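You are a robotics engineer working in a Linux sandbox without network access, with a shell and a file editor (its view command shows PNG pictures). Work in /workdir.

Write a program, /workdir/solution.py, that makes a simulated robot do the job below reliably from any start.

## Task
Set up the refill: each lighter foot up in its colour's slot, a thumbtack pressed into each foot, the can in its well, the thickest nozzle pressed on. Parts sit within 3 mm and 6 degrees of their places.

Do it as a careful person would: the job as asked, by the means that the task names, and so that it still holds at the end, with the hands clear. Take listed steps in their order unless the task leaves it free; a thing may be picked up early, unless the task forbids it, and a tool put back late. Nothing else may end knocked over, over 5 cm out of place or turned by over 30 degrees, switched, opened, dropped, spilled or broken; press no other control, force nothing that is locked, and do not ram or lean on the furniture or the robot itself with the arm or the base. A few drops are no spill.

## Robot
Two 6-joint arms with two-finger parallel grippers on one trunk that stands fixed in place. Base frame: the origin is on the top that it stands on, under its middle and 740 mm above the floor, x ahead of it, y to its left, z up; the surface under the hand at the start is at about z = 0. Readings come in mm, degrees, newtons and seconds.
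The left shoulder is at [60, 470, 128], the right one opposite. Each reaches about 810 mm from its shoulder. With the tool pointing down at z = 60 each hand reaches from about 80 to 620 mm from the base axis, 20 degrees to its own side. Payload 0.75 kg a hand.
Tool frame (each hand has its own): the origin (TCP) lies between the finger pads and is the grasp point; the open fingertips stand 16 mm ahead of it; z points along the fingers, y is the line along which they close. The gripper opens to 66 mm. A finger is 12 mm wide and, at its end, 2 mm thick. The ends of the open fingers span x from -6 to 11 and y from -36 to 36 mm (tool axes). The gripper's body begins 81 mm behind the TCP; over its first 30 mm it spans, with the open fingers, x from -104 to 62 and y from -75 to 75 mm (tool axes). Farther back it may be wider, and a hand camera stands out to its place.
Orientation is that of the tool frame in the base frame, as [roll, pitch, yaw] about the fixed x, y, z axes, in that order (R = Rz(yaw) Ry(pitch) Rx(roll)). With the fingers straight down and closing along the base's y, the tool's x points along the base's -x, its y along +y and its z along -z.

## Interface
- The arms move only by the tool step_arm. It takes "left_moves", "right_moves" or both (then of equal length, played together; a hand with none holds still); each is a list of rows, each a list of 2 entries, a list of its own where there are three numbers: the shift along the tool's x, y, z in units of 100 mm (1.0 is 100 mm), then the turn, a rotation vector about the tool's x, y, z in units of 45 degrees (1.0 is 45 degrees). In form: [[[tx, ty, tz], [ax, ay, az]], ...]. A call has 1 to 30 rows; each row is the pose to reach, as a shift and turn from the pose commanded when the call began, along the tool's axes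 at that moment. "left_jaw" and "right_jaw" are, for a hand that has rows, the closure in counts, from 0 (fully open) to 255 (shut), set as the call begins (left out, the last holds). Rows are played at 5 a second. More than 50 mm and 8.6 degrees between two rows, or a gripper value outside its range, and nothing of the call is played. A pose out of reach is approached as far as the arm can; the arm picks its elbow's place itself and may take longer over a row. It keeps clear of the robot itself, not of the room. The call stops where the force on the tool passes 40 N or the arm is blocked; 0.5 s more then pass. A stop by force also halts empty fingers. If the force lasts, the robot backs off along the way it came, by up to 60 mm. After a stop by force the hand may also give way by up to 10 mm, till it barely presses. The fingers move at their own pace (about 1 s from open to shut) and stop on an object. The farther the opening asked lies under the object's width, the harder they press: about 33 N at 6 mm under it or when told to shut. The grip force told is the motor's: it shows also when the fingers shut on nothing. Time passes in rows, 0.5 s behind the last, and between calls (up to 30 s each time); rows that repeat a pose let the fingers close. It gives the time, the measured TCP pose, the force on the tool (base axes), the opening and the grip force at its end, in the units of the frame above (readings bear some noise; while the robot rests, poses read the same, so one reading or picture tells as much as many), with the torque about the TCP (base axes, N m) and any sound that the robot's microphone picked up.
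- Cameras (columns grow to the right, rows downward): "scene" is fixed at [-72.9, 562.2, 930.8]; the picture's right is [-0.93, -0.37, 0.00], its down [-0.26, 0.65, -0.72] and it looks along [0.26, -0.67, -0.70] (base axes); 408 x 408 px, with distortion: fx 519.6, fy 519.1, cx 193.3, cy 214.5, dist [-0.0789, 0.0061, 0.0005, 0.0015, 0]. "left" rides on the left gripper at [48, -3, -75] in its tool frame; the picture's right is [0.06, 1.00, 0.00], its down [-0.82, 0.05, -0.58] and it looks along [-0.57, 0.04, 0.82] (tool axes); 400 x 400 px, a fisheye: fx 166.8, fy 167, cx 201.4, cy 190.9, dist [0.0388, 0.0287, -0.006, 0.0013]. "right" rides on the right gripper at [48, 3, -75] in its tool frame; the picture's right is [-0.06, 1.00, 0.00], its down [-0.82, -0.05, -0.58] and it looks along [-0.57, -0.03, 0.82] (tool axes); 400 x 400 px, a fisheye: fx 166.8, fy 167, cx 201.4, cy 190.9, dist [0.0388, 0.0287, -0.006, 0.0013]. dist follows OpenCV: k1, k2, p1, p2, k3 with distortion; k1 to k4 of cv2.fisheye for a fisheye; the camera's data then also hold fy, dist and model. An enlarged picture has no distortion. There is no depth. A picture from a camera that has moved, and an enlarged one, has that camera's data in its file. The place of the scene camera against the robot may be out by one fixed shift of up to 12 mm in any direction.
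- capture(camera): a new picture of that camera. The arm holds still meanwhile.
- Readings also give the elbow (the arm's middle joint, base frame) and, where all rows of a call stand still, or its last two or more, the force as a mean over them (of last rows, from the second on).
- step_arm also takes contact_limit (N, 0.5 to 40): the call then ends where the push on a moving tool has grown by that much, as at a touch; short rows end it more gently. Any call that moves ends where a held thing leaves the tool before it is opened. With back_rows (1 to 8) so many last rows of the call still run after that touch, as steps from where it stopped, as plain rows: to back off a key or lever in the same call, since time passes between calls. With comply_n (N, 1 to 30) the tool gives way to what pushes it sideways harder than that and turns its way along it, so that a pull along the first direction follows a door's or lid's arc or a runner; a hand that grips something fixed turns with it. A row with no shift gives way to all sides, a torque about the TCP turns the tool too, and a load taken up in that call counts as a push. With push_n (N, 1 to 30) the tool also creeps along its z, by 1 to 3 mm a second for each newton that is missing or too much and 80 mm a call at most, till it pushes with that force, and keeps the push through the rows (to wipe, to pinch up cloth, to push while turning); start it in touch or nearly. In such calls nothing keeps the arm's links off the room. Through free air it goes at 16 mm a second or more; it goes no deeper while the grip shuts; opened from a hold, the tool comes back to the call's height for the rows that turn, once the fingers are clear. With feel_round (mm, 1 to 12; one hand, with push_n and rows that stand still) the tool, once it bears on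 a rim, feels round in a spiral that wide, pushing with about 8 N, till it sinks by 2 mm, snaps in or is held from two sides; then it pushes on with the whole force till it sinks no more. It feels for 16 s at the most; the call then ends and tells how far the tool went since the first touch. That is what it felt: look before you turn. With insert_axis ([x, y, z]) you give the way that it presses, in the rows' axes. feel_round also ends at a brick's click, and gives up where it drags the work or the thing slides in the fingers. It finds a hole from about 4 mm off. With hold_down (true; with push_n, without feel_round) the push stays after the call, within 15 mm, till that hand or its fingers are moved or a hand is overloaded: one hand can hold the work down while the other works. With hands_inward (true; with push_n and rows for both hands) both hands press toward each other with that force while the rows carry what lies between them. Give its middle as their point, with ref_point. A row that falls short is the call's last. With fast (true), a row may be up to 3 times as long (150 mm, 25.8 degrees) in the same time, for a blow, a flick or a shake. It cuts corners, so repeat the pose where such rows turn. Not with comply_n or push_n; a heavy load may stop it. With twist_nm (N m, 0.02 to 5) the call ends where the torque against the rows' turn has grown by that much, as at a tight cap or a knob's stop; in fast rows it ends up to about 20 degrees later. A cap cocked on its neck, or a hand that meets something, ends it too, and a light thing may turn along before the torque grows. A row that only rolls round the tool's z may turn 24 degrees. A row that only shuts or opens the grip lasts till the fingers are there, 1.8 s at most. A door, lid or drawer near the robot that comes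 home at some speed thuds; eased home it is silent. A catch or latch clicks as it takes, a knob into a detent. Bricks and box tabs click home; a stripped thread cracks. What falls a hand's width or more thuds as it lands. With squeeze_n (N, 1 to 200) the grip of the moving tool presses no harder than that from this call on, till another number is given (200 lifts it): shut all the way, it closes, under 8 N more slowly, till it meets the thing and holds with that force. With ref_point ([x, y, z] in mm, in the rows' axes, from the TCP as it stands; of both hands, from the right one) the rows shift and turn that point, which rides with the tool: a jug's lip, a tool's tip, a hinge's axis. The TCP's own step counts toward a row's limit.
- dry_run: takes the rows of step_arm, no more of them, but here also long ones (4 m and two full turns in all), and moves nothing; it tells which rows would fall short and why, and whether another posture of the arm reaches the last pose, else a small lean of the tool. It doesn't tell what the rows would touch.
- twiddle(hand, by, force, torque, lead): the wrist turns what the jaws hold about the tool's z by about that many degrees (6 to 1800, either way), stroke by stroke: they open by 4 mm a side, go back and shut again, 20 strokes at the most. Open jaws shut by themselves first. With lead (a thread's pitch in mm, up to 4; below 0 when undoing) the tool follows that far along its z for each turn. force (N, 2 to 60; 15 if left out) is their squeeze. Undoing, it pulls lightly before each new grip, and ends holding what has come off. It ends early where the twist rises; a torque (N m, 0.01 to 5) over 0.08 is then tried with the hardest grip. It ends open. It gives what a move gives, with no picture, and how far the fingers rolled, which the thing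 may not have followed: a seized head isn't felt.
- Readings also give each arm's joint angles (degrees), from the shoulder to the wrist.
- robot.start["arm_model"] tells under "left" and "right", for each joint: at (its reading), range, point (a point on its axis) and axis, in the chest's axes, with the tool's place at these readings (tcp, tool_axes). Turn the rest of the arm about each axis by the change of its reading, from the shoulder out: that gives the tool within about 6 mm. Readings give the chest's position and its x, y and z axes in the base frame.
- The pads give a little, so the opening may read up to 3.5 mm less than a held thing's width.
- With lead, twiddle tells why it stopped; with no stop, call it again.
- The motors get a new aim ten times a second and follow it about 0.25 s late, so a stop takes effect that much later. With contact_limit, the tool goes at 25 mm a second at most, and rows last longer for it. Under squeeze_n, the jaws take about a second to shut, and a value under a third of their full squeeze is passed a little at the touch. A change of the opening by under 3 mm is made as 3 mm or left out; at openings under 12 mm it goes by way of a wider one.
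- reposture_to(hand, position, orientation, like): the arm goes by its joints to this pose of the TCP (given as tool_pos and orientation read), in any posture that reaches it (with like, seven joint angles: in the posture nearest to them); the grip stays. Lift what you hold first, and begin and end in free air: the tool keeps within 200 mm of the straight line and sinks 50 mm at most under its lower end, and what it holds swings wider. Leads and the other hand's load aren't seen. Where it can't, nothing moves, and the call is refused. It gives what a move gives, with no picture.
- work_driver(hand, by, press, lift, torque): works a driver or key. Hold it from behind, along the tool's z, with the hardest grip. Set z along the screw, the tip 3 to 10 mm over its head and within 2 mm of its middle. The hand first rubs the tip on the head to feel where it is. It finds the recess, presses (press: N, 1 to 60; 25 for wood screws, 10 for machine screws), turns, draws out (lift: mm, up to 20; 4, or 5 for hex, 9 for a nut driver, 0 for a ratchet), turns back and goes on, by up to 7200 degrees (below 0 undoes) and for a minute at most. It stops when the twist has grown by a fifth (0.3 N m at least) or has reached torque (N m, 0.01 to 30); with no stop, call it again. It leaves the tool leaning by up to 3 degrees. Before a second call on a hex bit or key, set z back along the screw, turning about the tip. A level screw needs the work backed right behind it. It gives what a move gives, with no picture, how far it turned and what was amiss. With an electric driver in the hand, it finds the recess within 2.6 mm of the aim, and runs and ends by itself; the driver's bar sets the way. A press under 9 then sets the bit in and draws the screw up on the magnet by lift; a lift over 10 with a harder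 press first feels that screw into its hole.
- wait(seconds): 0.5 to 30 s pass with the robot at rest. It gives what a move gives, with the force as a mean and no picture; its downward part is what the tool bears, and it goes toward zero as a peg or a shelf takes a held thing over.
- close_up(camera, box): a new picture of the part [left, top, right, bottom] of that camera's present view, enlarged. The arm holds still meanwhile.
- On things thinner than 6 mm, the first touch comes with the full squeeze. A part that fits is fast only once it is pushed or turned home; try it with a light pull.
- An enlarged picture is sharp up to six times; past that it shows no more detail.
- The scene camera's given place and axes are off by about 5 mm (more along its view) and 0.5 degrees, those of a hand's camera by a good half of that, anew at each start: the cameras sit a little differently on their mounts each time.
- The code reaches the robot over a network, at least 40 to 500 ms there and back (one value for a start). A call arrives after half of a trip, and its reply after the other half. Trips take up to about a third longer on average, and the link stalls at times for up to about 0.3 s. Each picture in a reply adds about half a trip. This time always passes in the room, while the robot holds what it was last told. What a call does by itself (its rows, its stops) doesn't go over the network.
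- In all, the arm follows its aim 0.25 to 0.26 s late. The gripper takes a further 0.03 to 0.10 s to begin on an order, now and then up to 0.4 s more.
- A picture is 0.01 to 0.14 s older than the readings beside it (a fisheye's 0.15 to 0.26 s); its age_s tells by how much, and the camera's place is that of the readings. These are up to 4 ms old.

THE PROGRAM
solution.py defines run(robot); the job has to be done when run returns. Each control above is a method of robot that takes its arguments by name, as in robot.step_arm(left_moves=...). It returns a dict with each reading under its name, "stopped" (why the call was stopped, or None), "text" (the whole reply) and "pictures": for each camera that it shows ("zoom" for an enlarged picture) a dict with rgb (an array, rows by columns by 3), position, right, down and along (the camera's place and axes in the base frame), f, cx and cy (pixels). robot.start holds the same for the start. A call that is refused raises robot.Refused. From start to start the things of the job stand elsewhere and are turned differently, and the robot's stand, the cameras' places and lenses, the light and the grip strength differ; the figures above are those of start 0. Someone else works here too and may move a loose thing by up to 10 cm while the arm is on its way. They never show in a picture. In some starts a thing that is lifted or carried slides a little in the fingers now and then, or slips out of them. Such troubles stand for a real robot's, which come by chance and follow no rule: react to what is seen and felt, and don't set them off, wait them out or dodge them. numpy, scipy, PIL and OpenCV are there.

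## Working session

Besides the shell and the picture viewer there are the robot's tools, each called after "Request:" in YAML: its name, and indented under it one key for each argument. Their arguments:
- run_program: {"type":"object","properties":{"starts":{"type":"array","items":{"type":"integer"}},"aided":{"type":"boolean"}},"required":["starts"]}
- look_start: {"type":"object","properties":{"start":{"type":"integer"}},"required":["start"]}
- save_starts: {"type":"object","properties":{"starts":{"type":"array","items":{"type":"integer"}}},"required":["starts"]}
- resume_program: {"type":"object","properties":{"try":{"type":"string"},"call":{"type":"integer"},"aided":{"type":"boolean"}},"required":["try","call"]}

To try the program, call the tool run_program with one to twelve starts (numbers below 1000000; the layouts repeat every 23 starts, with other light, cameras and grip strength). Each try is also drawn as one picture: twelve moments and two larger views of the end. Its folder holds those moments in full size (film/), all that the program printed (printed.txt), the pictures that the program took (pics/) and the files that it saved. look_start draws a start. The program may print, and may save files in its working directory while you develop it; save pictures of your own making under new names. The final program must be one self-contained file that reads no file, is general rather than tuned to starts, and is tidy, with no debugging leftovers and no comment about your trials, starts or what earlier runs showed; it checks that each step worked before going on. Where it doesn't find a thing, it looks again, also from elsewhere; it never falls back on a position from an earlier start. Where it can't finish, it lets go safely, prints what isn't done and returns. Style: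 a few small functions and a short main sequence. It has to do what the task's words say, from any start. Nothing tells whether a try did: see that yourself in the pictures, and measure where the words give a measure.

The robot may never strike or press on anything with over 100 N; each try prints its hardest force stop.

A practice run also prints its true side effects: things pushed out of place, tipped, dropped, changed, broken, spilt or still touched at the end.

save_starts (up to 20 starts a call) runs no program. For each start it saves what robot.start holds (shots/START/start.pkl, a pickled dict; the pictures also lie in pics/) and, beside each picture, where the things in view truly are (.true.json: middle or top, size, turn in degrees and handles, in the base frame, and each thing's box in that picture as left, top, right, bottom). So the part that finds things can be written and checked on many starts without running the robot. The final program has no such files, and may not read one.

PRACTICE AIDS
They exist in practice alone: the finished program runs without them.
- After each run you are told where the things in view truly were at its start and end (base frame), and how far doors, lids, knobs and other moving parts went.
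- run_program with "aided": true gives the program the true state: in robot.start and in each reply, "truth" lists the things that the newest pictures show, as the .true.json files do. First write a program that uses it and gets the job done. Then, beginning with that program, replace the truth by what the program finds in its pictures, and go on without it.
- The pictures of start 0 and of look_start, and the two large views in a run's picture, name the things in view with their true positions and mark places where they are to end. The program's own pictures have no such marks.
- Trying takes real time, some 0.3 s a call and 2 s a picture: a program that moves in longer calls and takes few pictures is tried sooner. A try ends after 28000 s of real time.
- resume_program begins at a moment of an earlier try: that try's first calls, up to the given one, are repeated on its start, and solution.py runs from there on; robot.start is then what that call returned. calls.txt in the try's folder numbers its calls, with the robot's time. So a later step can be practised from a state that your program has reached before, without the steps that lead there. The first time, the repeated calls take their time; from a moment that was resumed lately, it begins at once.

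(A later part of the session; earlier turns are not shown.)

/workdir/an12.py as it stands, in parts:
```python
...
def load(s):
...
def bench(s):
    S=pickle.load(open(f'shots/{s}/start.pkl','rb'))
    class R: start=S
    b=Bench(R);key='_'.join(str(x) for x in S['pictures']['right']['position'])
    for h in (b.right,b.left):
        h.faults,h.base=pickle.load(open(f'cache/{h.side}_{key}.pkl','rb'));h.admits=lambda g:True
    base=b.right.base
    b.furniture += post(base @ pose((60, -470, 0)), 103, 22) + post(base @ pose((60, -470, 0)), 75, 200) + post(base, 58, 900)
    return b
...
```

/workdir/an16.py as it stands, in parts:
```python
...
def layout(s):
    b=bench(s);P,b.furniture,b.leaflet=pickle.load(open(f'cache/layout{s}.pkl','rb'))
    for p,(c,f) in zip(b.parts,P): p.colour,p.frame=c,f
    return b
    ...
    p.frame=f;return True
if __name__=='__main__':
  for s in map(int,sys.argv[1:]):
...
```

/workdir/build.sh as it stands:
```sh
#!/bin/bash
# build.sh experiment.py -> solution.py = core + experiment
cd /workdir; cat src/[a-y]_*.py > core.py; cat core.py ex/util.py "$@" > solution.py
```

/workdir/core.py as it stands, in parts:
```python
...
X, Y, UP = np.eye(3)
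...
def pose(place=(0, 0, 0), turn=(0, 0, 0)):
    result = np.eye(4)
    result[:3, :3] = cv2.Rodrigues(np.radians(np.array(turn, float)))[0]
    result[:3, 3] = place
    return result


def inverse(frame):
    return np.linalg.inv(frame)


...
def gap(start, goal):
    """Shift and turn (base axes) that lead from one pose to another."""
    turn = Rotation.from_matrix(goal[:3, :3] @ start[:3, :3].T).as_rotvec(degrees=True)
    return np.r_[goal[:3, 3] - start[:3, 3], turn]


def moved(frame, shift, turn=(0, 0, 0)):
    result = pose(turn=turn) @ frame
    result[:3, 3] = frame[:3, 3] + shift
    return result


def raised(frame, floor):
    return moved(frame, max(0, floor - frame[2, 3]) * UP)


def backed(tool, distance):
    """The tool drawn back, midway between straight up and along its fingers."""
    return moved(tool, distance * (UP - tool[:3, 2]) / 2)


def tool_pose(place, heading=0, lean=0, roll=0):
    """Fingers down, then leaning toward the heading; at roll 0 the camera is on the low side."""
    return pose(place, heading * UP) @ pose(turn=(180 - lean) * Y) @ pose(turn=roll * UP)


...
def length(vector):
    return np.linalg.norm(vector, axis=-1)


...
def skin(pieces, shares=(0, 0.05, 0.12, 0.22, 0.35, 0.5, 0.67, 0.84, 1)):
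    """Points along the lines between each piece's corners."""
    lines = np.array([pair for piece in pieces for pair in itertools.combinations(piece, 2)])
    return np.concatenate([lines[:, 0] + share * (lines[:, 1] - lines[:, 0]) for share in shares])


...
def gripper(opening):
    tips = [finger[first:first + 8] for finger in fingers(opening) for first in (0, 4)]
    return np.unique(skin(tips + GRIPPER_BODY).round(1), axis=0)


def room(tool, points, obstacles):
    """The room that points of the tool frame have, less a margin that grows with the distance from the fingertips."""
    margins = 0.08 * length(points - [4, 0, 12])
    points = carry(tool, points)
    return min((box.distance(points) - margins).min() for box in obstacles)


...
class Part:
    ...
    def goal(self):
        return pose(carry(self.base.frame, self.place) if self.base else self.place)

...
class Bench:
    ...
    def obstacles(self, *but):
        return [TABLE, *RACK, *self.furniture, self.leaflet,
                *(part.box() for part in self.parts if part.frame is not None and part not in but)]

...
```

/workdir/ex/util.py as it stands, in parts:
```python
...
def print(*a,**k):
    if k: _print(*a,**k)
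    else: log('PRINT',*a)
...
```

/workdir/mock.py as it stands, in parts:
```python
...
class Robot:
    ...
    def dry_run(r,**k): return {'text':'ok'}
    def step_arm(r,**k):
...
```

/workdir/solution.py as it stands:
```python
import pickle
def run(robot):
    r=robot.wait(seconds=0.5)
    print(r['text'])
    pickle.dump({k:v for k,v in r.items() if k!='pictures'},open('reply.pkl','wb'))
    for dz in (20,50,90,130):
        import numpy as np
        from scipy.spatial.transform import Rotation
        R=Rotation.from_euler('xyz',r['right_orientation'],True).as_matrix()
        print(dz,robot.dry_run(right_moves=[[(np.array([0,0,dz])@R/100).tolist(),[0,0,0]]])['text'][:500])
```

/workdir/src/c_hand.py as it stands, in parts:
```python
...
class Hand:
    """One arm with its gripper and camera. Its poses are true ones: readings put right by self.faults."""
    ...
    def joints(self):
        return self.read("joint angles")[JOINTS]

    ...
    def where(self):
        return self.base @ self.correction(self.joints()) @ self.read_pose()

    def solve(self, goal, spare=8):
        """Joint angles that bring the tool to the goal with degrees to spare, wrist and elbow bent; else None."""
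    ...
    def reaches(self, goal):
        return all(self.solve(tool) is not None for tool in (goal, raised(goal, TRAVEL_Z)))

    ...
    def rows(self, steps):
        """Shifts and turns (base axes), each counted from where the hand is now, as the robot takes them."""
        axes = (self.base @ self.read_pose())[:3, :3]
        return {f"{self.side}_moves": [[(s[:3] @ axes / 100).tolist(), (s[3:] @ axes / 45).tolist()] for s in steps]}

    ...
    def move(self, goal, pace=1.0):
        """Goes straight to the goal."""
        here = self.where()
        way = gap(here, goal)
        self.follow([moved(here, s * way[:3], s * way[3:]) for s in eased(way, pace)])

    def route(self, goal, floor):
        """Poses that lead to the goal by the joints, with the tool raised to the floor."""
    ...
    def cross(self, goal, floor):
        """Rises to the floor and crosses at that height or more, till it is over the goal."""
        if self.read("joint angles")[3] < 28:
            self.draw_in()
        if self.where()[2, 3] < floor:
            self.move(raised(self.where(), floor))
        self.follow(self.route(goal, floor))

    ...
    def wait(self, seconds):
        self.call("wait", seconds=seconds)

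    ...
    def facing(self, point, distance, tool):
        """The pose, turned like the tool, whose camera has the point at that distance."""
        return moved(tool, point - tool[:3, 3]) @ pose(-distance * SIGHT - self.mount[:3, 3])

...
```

```bash
cd /workdir && cat an12.py | head -30; cat > an33.py <<'E'
from an16 import *
def stuck(s,run):
    S=pickle.load(open(f'shots/{s}/start.pkl','rb'));b=layout(s%23);R=pickle.load(open(f'runs/{run}/reply.pkl','rb'))
    rob=type('R',(),{'start':S});key='_'.join(str(x) for x in S['pictures']['right']['position'])
    for side in ('right','left'):
        h=Hand(rob,side);h.faults,h.base=pickle.load(open(f'cache/{side}_{key}.pkl','rb'));h.reply=R;setattr(b,side,h)
    return b
def report(b,h,goal,obs,pts):
    print('start',h.joints(),'end',h.solve(goal,1),'room here %.1f goal %.1f'%(room(h.where(),pts,obs),room(goal,pts,obs)))
    for floor in range(70,340,30):
        P=h.route(goal,floor);r=[room(t,pts,obs) for t in P];i=int(np.argmin(r));k=int(np.argmin([room(P[i],pts,[o]) for o in obs]))
        st=np.array([gap(a,c) for a,c in zip([raised(h.where(),floor)]+P,P)])
        print(floor,[h.solve(raised(e,floor),-5) is not None for e in (h.where(),goal)],len(P),'room %.1f at %d'%(r[i],i),P[i][:3,3],'obs',k,obs[k].corners.mean(0),'first',st[0],'max %.0f %.1f'%(length(st[:,:3]).max(),length(st[:,3:]).max()))
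if __name__=='__main__':
    b=stuck(82,'051_start82');h=b.right
    for p in b.lighters: p.frame=p.goal();p.seated=True
    b.can.frame=pose((66-305,0,127.3));b.nozzle.frame=None
    top=b.lighters[2].frame[:3,3];print(h.where()[:3,3])
    for heading,lean in ((0,-11.5),(20,10),(-20,20)):
        g=h.facing(top,160,tool_pose(top,heading,lean));print(heading,lean,h.reaches(g))
        if h.reaches(g): report(b,h,g,b.obstacles(),gripper(66))
E
python an33.py
```

```text
# offline bench for a start from the stored survey
from off import *
import time,os,core
np.set_printoptions(precision=0)
def load(s):
    L,HH,n=pickle.load(open(sorted(glob.glob(f'runs/02[35]_start{s}/log.pkl'))[-1],'rb'));V=[]
    for side,p,d,T in L:
        v=mkview(d);v.covers=[carry(T,f) for f in fingers(66)];v.side=side;v.scale=length(p-v.camera[:3,3])/v.lens[0,0]*1.1;V.append(v)
    for side in('left','right'):
        g=np.median([table_grey(v) for v in V if v.side==side],0)
        for v in V:
            if v.side==side: v.grey=g
    return V
def bench(s):
    S=pickle.load(open(f'shots/{s}/start.pkl','rb'))
    class R: start=S
    b=Bench(R);key='_'.join(str(x) for x in S['pictures']['right']['position'])
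    for h in (b.right,b.left):
        h.faults,h.base=pickle.load(open(f'cache/{h.side}_{key}.pkl','rb'));h.admits=lambda g:True
    base=b.right.base
    b.furniture += post(base @ pose((60, -470, 0)), 103, 22) + post(base @ pose((60, -470, 0)), 75, 200) + post(base, 58, 900)
    return b
def surveyed(s):
    b=bench(s);V=load(s);it=iter(V);b.look=lambda *a:next(it,None);sc={}
    f=b.sightings
    def sg(p,v): r=f(p,v);sc[p]=r;return r
    b.sightings=sg
    def cf(bb,p): p.frame=p.hints[0] if p.hints else None
    core.confirm=cf;core.STATIONS=[(0,0,0)]*len(V);survey(b,(0,0,0),0);return b,sc
if __name__=='__main__':
[-17.  88.  98.]
0 -11.5 True
start [ 81.  20. 107. -68.  63. 119.] end [51. 32. 56.  9. 99. 51.] room here -3.9 goal 22.0
70 [True, True] 19 room -5.6 at 3 [ -0.  78. 100.] obs 21 [ 6. 40. 46.] first [ 1. -1.  0. -0.  0. -0.] max 10 6.6
100 [True, True] 19 room -5.5 at 3 [ -0.  78. 100.] obs 21 [ 6. 40. 46.] first [ 1. -1.  0. -0.  0. -0.] max 10 6.6
130 [True, True] 19 room -3.5 at 0 [-15.  87. 130.] obs 17 [-303.  163.  440.] first [ 1. -1.  0. -0.  0. -0.] max 10 6.6
160 [True, True] 19 room -3.5 at 0 [-15.  87. 160.] obs 17 [-303.  163.  440.] first [ 1. -1.  0. -0.  0. -0.] max 8 6.6
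190 [True, True] 19 room -3.5 at 0 [-15.  87. 190.] obs 17 [-303.  163.  440.] first [ 1. -1.  0. -0.  0. -0.] max 8 6.6
220 [True, True] 19 room -3.5 at 0 [-15.  87. 220.] obs 17 [-303.  163.  440.] first [ 1. -1.  0. -0.  0. -0.] max 8 6.6
250 [True, False] 19 room -3.5 at 0 [-15.  87. 250.] obs 17 [-303.  163.  440.] first [ 1. -1.  0. -0.  0. -0.] max 8 6.6
280 [True, False] 19 room -3.5 at 0 [-15.  87. 280.] obs 17 [-303.  163.  440.] first [ 1. -1.  0. -0.  0. -0.] max 8 6.6
310 [True, False] 19 room -3.5 at 0 [-15.  87. 310.] obs 17 [-303.  163.  440.] first [ 1. -1.  0. -0.  0. -0.] max 8 6.6
20 10 True
start [ 81.  20. 107. -68.  63. 119.] end [60. 17. 79. -7. 76. 41.] room here -3.9 goal 62.5
70 [True, True] 14 room -3.4 at 4 [  2.  71. 108.] obs 22 [ 6. 90. 46.] first [ 1. -1.  0. -0.  0. -0.] max 11 6.4
100 [True, True] 14 room -3.4 at 4 [  2.  71. 108.] obs 22 [ 6. 90. 46.] first [ 1. -1.  0. -0.  0. -0.] max 11 6.4
130 [True, True] 14 room -3.0 at 0 [-15.  87. 130.] obs 17 [-303.  163.  440.] first [ 1. -1.  0. -0.  0. -0.] max 11 6.4
160 [True, True] 14 room -3.0 at 0 [-15.  87. 160.] obs 17 [-303.  163.  440.] first [ 1. -1.  0. -0.  0. -0.] max 7 6.4
190 [True, True] 14 room -3.0 at 0 [-15.  87. 190.] obs 17 [-303.  163.  440.] first [ 1. -1.  0. -0.  0. -0.] max 7 6.4
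220 [True, True] 14 room -3.0 at 0 [-15.  87. 220.] obs 17 [-303.  163.  440.] first [ 1. -1.  0. -0.  0. -0.] max 7 6.4
250 [True, True] 14 room -3.0 at 0 [-15.  87. 250.] obs 17 [-303.  163.  440.] first [ 1. -1.  0. -0.  0. -0.] max 7 6.4
280 [True, True] 14 room -3.0 at 0 [-15.  87. 280.] obs 17 [-303.  163.  440.] first [ 1. -1.  0. -0.  0. -0.] max 7 6.4
310 [True, True] 14 room -3.0 at 0 [-15.  87. 310.] obs 17 [-303.  163.  440.] first [ 1. -1.  0. -0.  0. -0.] max 7 6.4
-20 20 True
start [ 81.  20. 107. -68.  63. 119.] end [ 68.  20.  76. -20.  83.  90.] room here -3.9 goal 65.0
70 [True, True] 11 room -3.8 at 0 [-15.  87.  99.] obs 14 [-303.  163.  440.] first [ 1. -1.  1.  0.  0. -1.] max 11 6.2
100 [True, True] 11 room -3.8 at 0 [-15.  87. 100.] obs 14 [-303.  163.  440.] first [ 1. -1.  0.  0.  0. -1.] max 11 6.2
130 [True, True] 11 room -3.8 at 0 [-15.  87. 130.] obs 14 [-303.  163.  440.] first [ 1. -1.  0.  0.  0. -1.] max 11 6.2
160 [True, True] 11 room -3.8 at 0 [-15.  87. 160.] obs 14 [-303.  163.  440.] first [ 1. -1.  0.  0.  0. -1.] max 7 6.2
190 [True, True] 11 room -3.8 at 0 [-15.  87. 190.] obs 14 [-303.  163.  440.] first [ 1. -1.  0.  0.  0. -1.] max 5 6.2
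220 [True, True] 11 room -3.8 at 0 [-15.  87. 220.] obs 14 [-303.  163.  440.] first [ 1. -1.  0.  0.  0. -1.] max 5 6.2
250 [True, True] 11 room -3.8 at 0 [-15.  87. 250.] obs 14 [-303.  163.  440.] first [ 1. -1.  0.  0.  0. -1.] max 5 6.2
280 [True, True] 11 room -3.8 at 0 [-15.  87. 280.] obs 14 [-303.  163.  440.] first [ 1. -1.  0.  0.  0. -1.] max 5 6.2
310 [True, True] 11 room -3.8 at 0 [-15.  87. 310.] obs 14 [-303.  163.  440.] first [ 1. -1.  0.  0.  0. -1.] max 5 6.2
```

```bash
cd /workdir && python - <<'E'
L=[l.split() for l in open('runs/046_start82/calls.txt')]
T=[float(l[1]) for l in L];K=[l[3][:5] for l in L]
for i in range(100,1108):
    if K[i]=='wait' and K[i+1]=='wait' and K[i+2]!='close' and K[i-1]!='wait':
        print(i+1,T[i],' '.join('%s%.1f'%(K[j][0],T[j]-T[j-1]) for j in range(i-9,i)),'||',' '.join('%s%.1f'%(K[j][0],T[j]-T[j-1]) for j in range(i,i+9)))
E
cat > an34.py <<'E'
from an33 import *
b=stuck(54,'050_start54');h=b.right;p=b.can;p.frame=pose((3,256.8,127.3));print(h.where()[:3,3])
T=h.where();held=inverse(moved(T,[8,12,-14]))@p.frame
g=moved(T,[-265,-6,142]-T[:3,3]);pts=np.r_[gripper(37.8),skin([p.box(held).corners])]
for turn in (0,-45,45,-90):
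    print('turn',turn);G=moved(g,0,turn*UP)
    if h.solve(G,1) is not None: report(b,h,G,b.obstacles(p),pts)
E
python an34.py
```

```text
137 304.2 s1.6 s4.2 s1.4 w1.9 c0.4 s2.3 s1.4 w1.8 c0.4 || w9.6 w1.4 s2.0 s1.3 w2.0 c0.5 s2.4 s1.4 w1.9
182 392.6 s1.3 s1.3 s1.4 s1.3 s2.3 s1.7 w1.5 s1.7 s1.7 || w1.4 w1.5 w1.4 w1.4 w1.5 w1.4 w1.5 s4.3 s1.3
649 1335.6 s1.5 s2.9 s5.7 s1.3 s2.3 w2.0 w1.4 c0.4 c0.6 || w1.7 w1.5 s3.4 s5.8 s1.1 s1.6 s1.8 s3.3 s1.8
963 1895.9 s5.3 s1.6 s2.6 s5.7 s2.4 w1.9 w1.4 c0.5 c0.6 || w1.8 w1.4 s3.4 s5.7 s1.6 s2.4 s4.2 s2.1 w2.0
1108 2192.6 s11.8 s1.3 s1.3 s1.4 s1.3 s1.4 s2.1 s1.7 s2.1 || w1.9 w1.4 w1.9 w1.6 w1.9 w1.4 w1.9 w1.4 w1.9
[ -9. 238. 132.]
turn 0
start [  66.   36.   60.  -12.   57. -164.] end [  99.  -20.  133.  -29.   51. -115.] room here 9.9 goal 20.0
70 [True, True] 16 room -6.0 at 7 [-175.  149.  168.] obs 14 [-352.  164.  440.] first [-4. -1.  1. -0.  0. -0.] max 37 0.2
100 [True, True] 16 room -6.0 at 7 [-175.  149.  168.] obs 14 [-352.  164.  440.] first [-4. -1.  1. -0.  0. -0.] max 37 0.2
130 [True, True] 16 room -6.0 at 7 [-175.  149.  168.] obs 14 [-352.  164.  440.] first [-4. -1.  1. -0.  0. -0.] max 37 0.2
160 [True, True] 16 room -6.0 at 7 [-175.  149.  168.] obs 14 [-352.  164.  440.] first [-4. -1.  0. -0.  0. -0.] max 37 0.2
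190 [True, True] 16 room -6.0 at 7 [-175.  149.  190.] obs 14 [-352.  164.  440.] first [-4. -1.  0. -0.  0. -0.] max 37 0.2
220 [True, True] 16 room -6.0 at 7 [-175.  149.  220.] obs 14 [-352.  164.  440.] first [-4. -1.  0. -0.  0. -0.] max 37 0.2
250 [False, True] 16 room -6.0 at 7 [-175.  149.  250.] obs 14 [-352.  164.  440.] first [-4. -1.  0. -0.  0. -0.] max 37 0.2
280 [False, True] 16 room -6.0 at 7 [-175.  149.  280.] obs 14 [-352.  164.  440.] first [-4. -1.  0. -0.  0. -0.] max 37 0.2
310 [False, True] 16 room -6.0 at 7 [-175.  149.  310.] obs 14 [-352.  164.  440.] first [-4. -1.  0. -0.  0. -0.] max 37 0.2
turn -45
start [  66.   36.   60.  -12.   57. -164.] end [103.  -6. 119. -30.  75. -71.] room here 9.9 goal 20.0
70 [True, True] 16 room -30.8 at 9 [-227.   92.  145.] obs 17 [-352.  164.  440.] first [-4. -1.  0. -0.  0. -0.] max 37 4.6
100 [True, True] 16 room -30.8 at 9 [-227.   92.  145.] obs 17 [-352.  164.  440.] first [-4. -1.  0. -0.  0. -0.] max 37 4.6
130 [True, True] 16 room -30.8 at 9 [-227.   92.  145.] obs 17 [-352.  164.  440.] first [-4. -1.  0. -0.  0. -0.] max 37 4.6
160 [True, True] 16 room -30.8 at 9 [-227.   92.  160.] obs 17 [-352.  164.  440.] first [-4. -1.  0. -0.  0. -0.] max 37 4.6
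190 [True, True] 16 room -30.8 at 9 [-227.   92.  190.] obs 17 [-352.  164.  440.] first [-4. -1.  0. -0.  0. -0.] max 37 4.6
220 [True, True] 16 room -30.8 at 9 [-227.   92.  220.] obs 17 [-352.  164.  440.] first [-4. -1.  0. -0.  0. -0.] max 37 4.6
250 [False, True] 16 room -30.8 at 9 [-227.   92.  250.] obs 17 [-352.  164.  440.] first [-4. -1.  0. -0.  0. -0.] max 37 4.6
280 [False, True] 16 room -30.8 at 9 [-227.   92.  280.] obs 17 [-352.  164.  440.] first [-4. -1.  0. -0.  0. -0.] max 37 4.6
310 [False, True] 16 room -30.8 at 9 [-227.   92.  310.] obs 17 [-352.  164.  440.] first [-4. -1.  0. -0.  0. -0.] max 37 4.6
turn 45
start [  66.   36.   60.  -12.   57. -164.] end [ 80. -25. 137.  10.  40. 160.] room here 9.9 goal 20.0
70 [True, True] 73 room 10.0 at 0 [ -9. 238. 132.] obs 0 [  0.   0. -52.] first [-0. -0.  0.  0.  0. -0.] max 8 6.9
100 [True, True] 73 room 10.0 at 0 [ -9. 238. 132.] obs 0 [  0.   0. -52.] first [-0. -0.  0.  0.  0. -0.] max 8 6.9
130 [True, True] 73 room 10.0 at 0 [ -9. 238. 132.] obs 0 [  0.   0. -52.] first [-0. -0.  0.  0.  0. -0.] max 8 6.9
160 [True, True] 73 room 24.6 at 16 [-47. 221. 160.] obs 18 [-80. 331.   9.] first [-0. -0.  0.  0.  0. -0.] max 8 6.9
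190 [True, True] 73 room 31.3 at 41 [-183.  112.  190.] obs 14 [-352.  164.  440.] first [-0. -0.  0.  0.  0. -0.] max 8 6.9
220 [True, True] 73 room 31.3 at 41 [-183.  112.  220.] obs 14 [-352.  164.  440.] first [-0. -0.  0.  0.  0. -0.] max 8 6.9
250 [False, True] 73 room 31.3 at 41 [-183.  112.  250.] obs 14 [-352.  164.  440.] first [-0. -0.  0.  0.  0. -0.] max 8 6.9
280 [False, True] 73 room 31.3 at 41 [-183.  112.  280.] obs 14 [-352.  164.  440.] first [-0. -0.  0.  0.  0. -0.] max 8 6.9
310 [False, True] 73 room 31.3 at 41 [-183.  112.  310.] obs 14 [-352.  164.  440.] first [-0. -0.  0.  0.  0. -0.] max 8 6.9
turn -90
start [  66.   36.   60.  -12.   57. -164.] end [ 97.   6. 105. -19.  93. -39.] room here 9.9 goal -38.6
70 [True, True] 23 room -44.8 at 16 [-244.   44.  135.] obs 17 [-352.  164.  440.] first [-2. -0. -0. -0.  0. -0.] max 25 6.5
100 [True, True] 23 room -44.8 at 16 [-244.   44.  135.] obs 17 [-352.  164.  440.] first [-2. -0. -0. -0.  0. -0.] max 25 6.5
130 [True, True] 23 room -44.8 at 16 [-244.   44.  135.] obs 17 [-352.  164.  440.] first [-2. -0. -0. -0.  0. -0.] max 25 6.5
160 [True, True] 23 room -44.8 at 16 [-244.   44.  160.] obs 17 [-352.  164.  440.] first [-2. -0.  0. -0.  0. -0.] max 25 6.5
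190 [True, True] 23 room -44.8 at 16 [-244.   44.  190.] obs 17 [-352.  164.  440.] first [-2. -0.  0. -0.  0. -0.] max 25 6.5
220 [True, True] 23 room -44.8 at 16 [-244.   44.  220.] obs 17 [-352.  164.  440.] first [-2. -0.  0. -0.  0. -0.] max 25 6.5
250 [False, True] 23 room -44.8 at 16 [-244.   44.  250.] obs 17 [-352.  164.  440.] first [-2. -0.  0. -0.  0. -0.] max 25 6.5
280 [False, True] 23 room -44.8 at 16 [-244.   44.  280.] obs 17 [-352.  164.  440.] first [-2. -0.  0. -0.  0. -0.] max 25 6.5
310 [False, True] 23 room -44.8 at 16 [-244.   44.  310.] obs 17 [-352.  164.  440.] first [-2. -0.  0. -0.  0. -0.] max 25 6.5
```

```bash
cd /workdir && grep -l "steps farther" runs/*/log.txt runs/*/printed.txt; grep -h -B3 "steps farther" runs/0[34]*/log.txt | sed 's/  */ /g' | cut -c1-200 | head -30; python - <<'E'
L=[l.split() for l in open('/workdir/runs/046_start82/calls.txt')]
T=[float(l[1]) for l in L];K=[l[3][:5] for l in L]
for i in range(100,1108):
    if K[i]=='wait' and K[i-1]!='wait' and K[i+1]!='close' and not (K[i+1]=='wait' and K[i+2]=='close'):
        print(i+1,T[i],' '.join('%s%.1f'%(K[j][0],T[j]-T[j-1]) for j in range(i-9,i)),'||',' '.join('%s%.1f'%(K[j][0],T[j]-T[j-1]) for j in range(i,i+9)))
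E
```

```text
runs/038_start32/log.txt
runs/038_start39/log.txt
runs/047_start83/log.txt
runs/015_start11/printed.txt
runs/046_start82/printed.txt
runs/046_start83/printed.txt
1931 #1012 install tack yellow lighter
1931 #1012 make_way blue can
1943 #1018 spot@82 ['[ 27.2 204.5 4.4] down19 0.94']
1947 #1019 !! the left arm refused: row 1 steps farther than a row can; nothing moved
1947 #1019 PRINT Trouble: the left arm refused: row 1 steps farther than a row can; nothing moved.
--
1616 #770 make_way blue can
1643 #779 spot@57 []
1643 #779 survey 0 0 0 0
1648 #780 !! the left arm refused: row 1 steps farther than a row can; nothing moved
1648 #780 PRINT Trouble: the left arm refused: row 1 steps farther than a row can; nothing moved.
1651 #782 install tack purple lighter
1651 #782 make_way blue can
1654 #783 !! the left arm refused: row 1 steps farther than a row can; nothing moved
1654 #783 PRINT Trouble: the left arm refused: row 1 steps farther than a row can; nothing moved.
--
 116 #55 -> left [ 88. 63.6 7.8 -45.4 101.3 43.8] [-135. 55. 163.] head-2 lean44 roll0 read [ 220.1 -111.3 161.3] [-1. 5.2 -6.8] [ 69.9 174.9 208. ]
 116 #55 route left [ 88. 63.6 7.8 -45.4 101.3 43.8] -> [ 0. -4.4 89. -0. 95.4 -0.1] [ 42. 638. 260.] head-0 lean0 roll0 240
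 116 #55 rows left 24 first [-47. 29.1 -53.4 -0.1 0.2 0. ] maxstep 76.8 3.1
 116 #55 PRINT Trouble: row 1 steps farther than a row can; nothing moved.
137 304.2 s1.6 s4.2 s1.4 w1.9 c0.4 s2.3 s1.4 w1.8 c0.4 || w9.6 w1.4 s2.0 s1.3 w2.0 c0.5 s2.4 s1.4 w1.9
179 387.8 s1.6 s1.3 s1.3 s1.3 s1.3 s1.4 s1.3 s2.3 s1.7 || w1.5 s1.7 s1.7 w1.4 w1.5 w1.4 w1.4 w1.5 w1.4
182 392.6 s1.3 s1.3 s1.4 s1.3 s2.3 s1.7 w1.5 s1.7 s1.7 || w1.4 w1.5 w1.4 w1.4 w1.5 w1.4 w1.5 s4.3 s1.3
214 488.4 s2.3 s5.0 s5.0 s1.3 s1.3 s1.4 s1.2 s1.3 s2.6 || w1.4 s1.7 s1.8 w1.4 s2.2 s1.8 s2.1 s1.4 w1.9
217 493.3 s1.3 s1.3 s1.4 s1.2 s1.3 s2.6 w1.4 s1.7 s1.8 || w1.4 s2.2 s1.8 s2.1 s1.4 w1.9 c0.4 s2.5 s2.6
338 770.5 s1.4 s1.3 s1.4 s1.5 s1.3 s1.4 s1.3 s2.3 s1.8 || w1.5 s2.5 s1.7 w1.5 s2.4 s2.3 s1.5 w2.0 c0.5
341 776.2 s1.5 s1.3 s1.4 s1.3 s2.3 s1.8 w1.5 s2.5 s1.7 || w1.5 s2.4 s2.3 s1.5 w2.0 c0.5 d0.6 d0.4 d0.5
543 1114.3 s1.3 s1.3 s1.3 s1.4 s1.3 s1.3 s1.4 s1.3 s2.4 || w1.4 s1.4 s1.3 s1.3 s2.0 s1.7 w1.4 s2.6 s1.4
549 1123.4 s1.4 s1.3 s2.4 w1.4 s1.4 s1.3 s1.3 s2.0 s1.7 || w1.4 s2.6 s1.4 s2.6 s1.4 w1.9 c0.4 d0.7 s2.4
649 1335.6 s1.5 s2.9 s5.7 s1.3 s2.3 w2.0 w1.4 c0.4 c0.6 || w1.7 w1.5 s3.4 s5.8 s1.1 s1.6 s1.8 s3.3 s1.8
784 1549.6 s1.3 s1.4 s1.4 s1.3 s1.3 s1.3 s1.3 s1.4 s2.6 || w1.4 s1.8 s1.7 w1.6 s2.8 s1.4 s2.6 s1.4 w2.0
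787 1554.7 s1.3 s1.3 s1.3 s1.3 s1.4 s2.6 w1.4 s1.8 s1.7 || w1.6 s2.8 s1.4 s2.6 s1.4 w2.0 c0.4 d0.8 s2.1
839 1649.6 s1.4 s1.4 s1.3 s1.3 s1.4 s1.4 s2.4 s1.2 s1.8 || w1.9 d1.0 d0.6 d0.6 d0.7 d0.6 d0.6 d0.6 d0.4
861 1676.5 s1.3 s1.3 s1.4 s1.4 s1.3 s1.3 s1.4 s2.2 s1.8 || w1.5 s2.4 s1.3 s2.0 s1.3 w1.9 c0.4 d0.7 s2.9
963 1895.9 s5.3 s1.6 s2.6 s5.7 s2.4 w1.9 w1.4 c0.5 c0.6 || w1.8 w1.4 s3.4 s5.7 s1.6 s2.4 s4.2 s2.1 w2.0
1108 2192.6 s11.8 s1.3 s1.3 s1.4 s1.3 s1.4 s2.1 s1.7 s2.1 || w1.9 w1.4 w1.9 w1.6 w1.9 w1.4 w1.9 w1.4 w1.9
```

```bash
cd /workdir && cat > ex/near.py <<'E'
def run(robot):
    h=Hand(robot,'right');P=_print
    def dry(T): return robot.dry_run(**h.rows([gap(h.where(),T)]))['text'][:260]
    for x,y in ((246,-416),(276,-416),(246,-386)):
        T=tool_pose((x,y,45),90,40,180)
        P(x,y,h.solve(moved(T,-32*UP)),'from afar:',dry(moved(T,-38*UP)))
    T=tool_pose((246,-416,45),90,40,180)
    h.cross(T,190);h.move(moved(T,40*UP));P('hover',h.where()[:3,3],h.joints())
    for dz in (0,-20,-38): P(dz,dry(moved(T,dz*UP)))
    h.move(T,.5);P(h.where()[:3,3],h.joints(),h.reply['text'][-300:])
    h.move(moved(T,-15*UP),.5);P(h.where()[:3,3],h.joints(),h.reply['text'][-300:])
    h.move(backed(h.where(),48),.5);P(h.where()[:3,3],h.joints(),h.reply['text'][-300:])
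B[0]=None
def now(): return 0
E
./build.sh ex/near.py
```

```text
(no output)
```

Request:
run_program:
  starts: [3]

```text
start 3: the program ran to its end; ended at 12 s after 11 calls; force stops 0; side effects: none; picture: runs/052_start3/film.png
truly, at the start (base frame, mm): empty lighter middle [183.0, -277.0, 7.0], turned 42.0 degrees; empty lighter middle [314.0, -400.0, 7.0], turned -10.0 degrees; empty lighter middle [389.0, -363.0, 7.0], turned -26.0 degrees; small gas can middle [230.0, 38.0, 70.0], turned 99.0 degrees; thumbtack middle [442.0, -55.0, 4.0], turned -22.0 degrees; thumbtack middle [222.0, 138.0, 4.0], turned 35.0 degrees; thumbtack middle [300.0, -29.0, 4.0], turned 163.0 degrees; burner tube middle [335.0, 295.0, 104.0], turned -90.0 degrees; wind shield middle [335.0, 295.0, 109.0], turned -90.0 degrees; scrap tray middle [265.0, 455.0, 9.0], turned -90.0 degrees; bench burner middle [335.0, 295.0, 38.0], turned -90.0 degrees; burner leaflet middle [614.0, 325.0, 133.0], turned -90.0 degrees; sooty jet middle [295.0, 165.0, 21.0], turned -90.0 degrees; new jet middle [255.0, 165.0, 21.0], turned -90.0 degrees; refill leaflet middle [601.0, -163.0, 133.0], turned -96.0 degrees
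truly, at the end (base frame, mm): empty lighter middle [183.0, -277.0, 7.0], turned 42.0 degrees; empty lighter middle [314.0, -400.0, 7.0], turned -10.0 degrees; empty lighter middle [389.0, -363.0, 7.0], turned -26.0 degrees; small gas can middle [230.0, 38.0, 70.0], turned 99.0 degrees; thumbtack middle [442.0, -55.0, 4.0], turned -22.0 degrees; thumbtack middle [222.0, 138.0, 4.0], turned 35.0 degrees; thin adapter nozzle middle [245.0, -270.0, 20.0], turned -90.0 degrees; burner tube middle [335.0, 295.0, 104.0], turned -90.0 degrees; wind shield middle [335.0, 295.0, 109.0], turned -90.0 degrees; scrap tray middle [265.0, 455.0, 9.0], turned -90.0 degrees; middling adapter nozzle middle [245.0, -190.0, 20.0], turned -90.0 degrees; bench burner middle [335.0, 295.0, 38.0], turned -90.0 degrees; burner leaflet middle [614.0, 325.0, 133.0], turned -90.0 degrees; sooty jet middle [295.0, 165.0, 21.0], turned -90.0 degrees; new jet middle [255.0, 165.0, 21.0], turned -90.0 degrees; refill leaflet middle [601.0, -163.0, 133.0], turned -96.0 degrees
246 -416 [-21.9  -0.7 151.9  45.8  56.3  32.5] from afar: every row is in reach
276 -416 [-19.1   3.1 146.3  46.8  56.5  35.2] from afar: every row is in reach
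246 -386 [-13.5  -2.1 153.7  51.5  53.   35.4] from afar: every row is in reach
hover [ 245.9 -415.6   86.6] [-21.9 -16.7 146.9  39.2  72.   47.9]
0 every row is in reach
-20 every row is in reach
-38 every row is in reach
[ 247.1 -416.2   45.6] [-21.9  -8.5 150.1  42.2  63.1  40.2] t_width: 66.0
right_gripper_force: 0.1
right_joint angles: [-21.9, -8.5, 0.0, 150.1, 42.2, 63.1, 40.2]
right_elbow: [73.8, -475.0, 434.0]
right joints allow a turn about the tool's z of: [40.0, -210.0]
chest position: [-0.1, 0.1, 128.0]
chest axes: [[1.0, 0.0, 0.0], [0.0, 1.0, 0.0], [0.0, 0.0, 1.0]]
[ 245.9 -416.3   31.4] [-21.8  -5.4 151.1  43.4  60.1  37. ] t_width: 66.0
right_gripper_force: 0.1
right_joint angles: [-21.8, -5.4, 0.0, 151.1, 43.4, 60.1, 37.0]
right_elbow: [88.8, -482.2, 432.1]
right joints allow a turn about the tool's z of: [40.0, -210.0]
chest position: [-0.1, 0.1, 128.0]
chest axes: [[1.0, 0.0, 0.0], [0.0, 1.0, 0.0], [0.0, 0.0, 1.0]]
[ 241.9 -428.    69. ] [-25.4 -12.6 147.8  38.   70.5  43.4] width: 66.0
right_gripper_force: 0.0
right_joint angles: [-25.4, -12.6, 0.0, 147.8, 38.0, 70.5, 43.4]
right_elbow: [53.0, -467.0, 433.8]
right joints allow a turn about the tool's z of: [130.0, -210.0]
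chest position: [-0.1, 0.1, 128.0]
chest axes: [[1.0, 0.0, 0.0], [0.0, 1.0, 0.0], [0.0, 0.0, 1.0]]
```

```bash
cd /workdir && sed -n '68,100p' runs/049_start82/log.txt | sed 's/  */ /g' | cut -c1-200; sed -n '298,308p' runs/049_start82/calls.txt; cat > solution.py <<'E'
import numpy as np
from scipy.spatial.transform import Rotation
def run(robot):
    r=robot.wait(seconds=0.5)
    print(r['text'][-700:])
    R=Rotation.from_euler('xyz',r['right_orientation'],True).as_matrix()
    for d in ((0,0,-5),(0,10,-15),(0,20,-30),(0,0,-30),(-20,0,-30),(20,0,-30),(0,-20,-30),(0,0,30)):
        print(d,robot.dry_run(right_moves=[[(np.array(d)@R/100).tolist(),[0,0,0]]])['text'][:400])
    r=robot.step_arm(right_moves=[[(np.array((0,10,-15))*s@R/100).tolist(),[0,0,0]] for s in (.2,.4,.6,.8,1)])
    print(r['text'][-800:],r['stopped'],[k for k in r])
E
```

```text
 560 #245 install purple lighter
 560 #245 make_way blue can
 568 #250 spot@8 ['[ -74.5 -295.4 6.9] down91 0.98']
 568 #251 refused right [ -75. -287. 8.] head91 lean40 roll180
 568 #252 refused right [ -75. -286. 9.] head91 lean30 roll180
 568 #253 refused right [ -75. -287. 8.] head91 lean40 roll180
 568 #254 refused right [ -75. -286. 9.] head91 lean30 roll180
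 568 #254 clear_away purple lighter
 576 #256 easiest_grasp purple lighter
 576 #257 = <right open40> 3.35 
 576 #257 pick purple lighter <right open40>
 586 #261 refit@9 lighter [ -74.4 -295.1 6.9] down91 0.98 moved [ 0.1 0.3 -0. ] dz0.0
 586 #261 spot@10 ['[ -74.4 -295.1 6.9] down91 0.98']
 598 #265 close_in 1 [ 0.9 -0.2 0.6] [-0.2 -0.2 0. ]
 605 #270 push 2.7:2(0.0,0.3) 1.0:3(0.7,0.3) 0.0:2(-0.7,-0.9) -1.0:4 -1.5:10 lat [ 0.2 -0.3] F [-1.9 0.4 10. ] w 40.1
 609 #272 grip 23.5/33N/1
 611 #273 = None [ -75. -257. 15.] head91 lean0 roll180 w23.5
 611 #273 spare_place purple lighter <right open40>
 611 #275 = [ -60. -260.5 6.9] down90 
 630 #286 push 9.4:2(-0.9,-1.4) 7.0:2(-0.5,-0.6) 5.4:3(-0.2,-0.3) 4.1:3 2.7:3 0.6:3 -1.3:6 lat [ 0.4 -0.2] F [-0.8 -1.8 6.3] w 23.5
 643 #294 spot@11 ['[ -58.4 -260.4 6.9] down90 0.98']
 643 #295 pick purple lighter <right open40>
 658 #300 refit@12 lighter [ -59.4 -259.6 6.9] down90 0.97 moved [-1. 0.7 -0. ] dz0.0
 658 #300 spot@13 ['[ -59.4 -259.6 6.9] down90 0.97']
 664 #303 SHORT right [ 0.5 7.6 -16.5 0.4 0.1 0.6] [-23.8 -7.9 150. 39.2 63.1 38.9] [ -59. -255. 25.] head90 lean40 roll180 [-0.2 -1.2 2.3]
 666 #304 SHORT right [ 0.9 11.3 -15.7 0.5 0.1 0.6] [-23.7 -7.7 150.2 39.4 62.8 38.8] [ -59. -251. 25.] head90 lean40 roll180 [-0.4 -0.9 3.5]
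 677 #307 close_in 4 [-0.6 0.4 0.4] [ 0.1 -0.2 -0.3]
 694 #320 push 3.1:2(1.1,0.1) 3.1:3(1.0,0.2) 3.0:4(1.0,0.2) 2.6:4 2.2:3 0.9:3 0.8:3 0.7:2 0.6:3 0.5:2 0.4:2 0.4:2 -0.4:9 lat [0.6 1.1] F [-1.5 -2.7 9. ] w 39.8
 699 #323 grip 23.8/33N/2
 701 #324 = None [ -59. -251. 13.] head90 lean40 roll180 w23.8
 701 #324 insert purple lighter
 729 #336 refit@14 lighter [ 4.7 -7.5 131.4] tilt[-0.1 -0.3] yaw0 0.93 moved [ 0.2 -0. -1.2] dz-1.6
 736 #338 close_in 2 [ 0.6 0. -0.1] [-0.2 -0.3 0.2]
298 656.3 s step_arm
299 658.2 s wait
300 658.6 s close_up
301 660.9 s step_arm
302 662.8 s step_arm
303 664.5 s step_arm
304 665.6 s step_arm
305 666.8 s step_arm
306 671.7 s step_arm
307 676.8 s step_arm
308 678.2 s step_arm
```

Request:
resume_program:
  try: "049_start82"
  call: 304

```text
start 82: the program ran to its end; ended at 672 s after 10 calls; force stops 0; side effects: none; picture: runs/053_start82/film.png
truly, at the start (base frame, mm): empty lighter middle [169.0, -374.0, 7.0], turned -5.0 degrees; empty lighter middle [231.0, -419.0, 7.0], turned 0.0 degrees; empty lighter middle [336.0, -413.0, 7.0], turned -1.0 degrees; small gas can middle [238.0, -58.0, 70.0], turned -72.0 degrees; thumbtack middle [267.0, 42.0, 4.0], turned 177.0 degrees; thick adapter nozzle middle [354.0, -97.0, 3.0], turned -128.0 degrees; burner tube middle [285.0, 295.0, 104.0], turned -90.0 degrees; wind shield middle [285.0, 295.0, 109.0], turned -90.0 degrees; burner leaflet middle [564.0, 325.0, 133.0], turned -90.0 degrees; bench burner middle [285.0, 295.0, 38.0], turned -90.0 degrees; refill leaflet middle [478.0, -248.0, 133.0], turned -92.0 degrees; scrap tray middle [215.0, 455.0, 9.0], turned -90.0 degrees; thin adapter nozzle middle [195.0, -270.0, 20.0], turned -90.0 degrees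; middling adapter nozzle middle [195.0, -190.0, 20.0], turned -90.0 degrees; sooty jet middle [245.0, 165.0, 21.0], turned -90.0 degrees; light switch rocker middle [686.0, -500.0, 453.0], turned to 7.0 degrees (shut -7.0, open 7.0)
truly, at the end (base frame, mm): empty lighter middle [169.0, -374.0, 7.0], turned -5.0 degrees; empty lighter middle [247.0, -385.0, 7.0], turned 0.0 degrees; empty lighter middle [336.0, -413.0, 7.0], turned -1.0 degrees; small gas can middle [64.0, -164.0, 70.0], turned -73.0 degrees; thumbtack middle [267.0, 42.0, 4.0], turned 177.0 degrees; thumbtack middle [52.0, -298.0, 4.0], turned -5.0 degrees; thumbtack middle [343.0, -322.0, 4.0], turned -27.0 degrees; thick adapter nozzle middle [285.0, -324.0, 3.0], turned 5.0 degrees; thin adapter nozzle middle [195.0, -270.0, 20.0], turned -90.0 degrees; middling adapter nozzle middle [195.0, -190.0, 20.0], turned -90.0 degrees; burner tube middle [285.0, 295.0, 104.0], turned -90.0 degrees; wind shield middle [285.0, 295.0, 109.0], turned -90.0 degrees; burner leaflet middle [564.0, 325.0, 133.0], turned -90.0 degrees; refill leaflet middle [478.0, -248.0, 133.0], turned -92.0 degrees; bench burner middle [285.0, 295.0, 38.0], turned -90.0 degrees; scrap tray middle [215.0, 455.0, 9.0], turned -90.0 degrees
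truly, parts that move: light switch rocker turns from -7 (shut) to 7 (open) degrees: 7 at the start, 7 to 7 on the way, 7 at the end
 posture reaches the last pose from here; it does with the tool turned by [0.0, 12.0, 9.0] degrees about the base axes)
(0, 20, -30) right hand would fall short: row 1 (row 1: the arm would meet the robot's body; short by 36.0 mm and 0.0 degrees; no clear posture reaches the last pose from here; it does with the tool turned by [0.0, 12.0, 9.0] degrees about the base axes)
(0, 0, -30) right hand would fall short: row 1 (row 1: the arm would meet the robot's body; short by 29.0 mm and 0.0 degrees; no clear posture reaches the last pose from here; it does with the tool turned by [0.0, 12.0, 9.0] degrees about the base axes)
(-20, 0, -30) right hand would fall short: row 1 (row 1: the arm would meet the robot's body; short by 35.0 mm and 0.0 degrees; no clear posture reaches the last pose from here; it does with the tool turned by [0.0, 23.0, 19.0] degrees about the base axes)
(20, 0, -30) every row is in reach
(0, -20, -30) right hand would fall short: row 1 (row 1: the arm would meet the robot's body; short by 35.0 mm and 0.0 degrees; no clear posture reaches the last pose from here; it does with the tool turned by [0.0, 12.0, 9.0] degrees about the base axes)
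(0, 0, 30) every row is in reach
.7]
left_contact_force: [0.1, -0.3, 0.0]
left_torque: [0.02, 0.02, -0.03]
left_width: 66.0
left_gripper_force: 0.2
left_joint angles: [-0.1, -5.0, 0.0, 89.1, 0.3, 96.3, 1.2]
left_elbow: [93.0, 470.0, 432.0]
right_tool_pos: [240.6, -426.3, 38.7]
right_orientation: [-179.4, -38.6, 90.8]
right_contact_force: [0.3, -0.8, 2.5]
right_torque: [0.07, 0.1, 0.04]
right_width: 39.4
right_gripper_force: 0.0
right_joint angles: [-23.7, -7.6, 0.0, 150.3, 39.4, 62.7, 38.8]
right_elbow: [78.0, -478.1, 433.1]
right hand out of reach, approached as far as the arm can: row 1 (row 1: the arm would meet the robot's body; short by 4.0 mm and 0.0 degrees)
right joints allow a turn about the tool's z of: [40.0, 0.0]
chest position: [0.1, -0.1, 128.1]
chest axes: [[1.0, 0.0, 0.0], [0.0, 1.0, 0.0], [0.0, 0.0, 1.0]] None ['stopped', 'text', 'time_s', 'left_tool_pos', 'left_orientation', 'left_contact_force', 'left_torque', 'left_width', 'left_gripper_force', 'left_joint angles', 'left_elbow', 'right_tool_pos', 'right_orientation', 'right_contact_force', 'right_torque', 'right_width', 'right_gripper_force', 'right_joint angles', 'right_elbow', 'right hand out of reach, approached as far as the arm can', "right joints allow a turn about the tool's z of", 'chest position', 'chest axes', 'pictures']
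```

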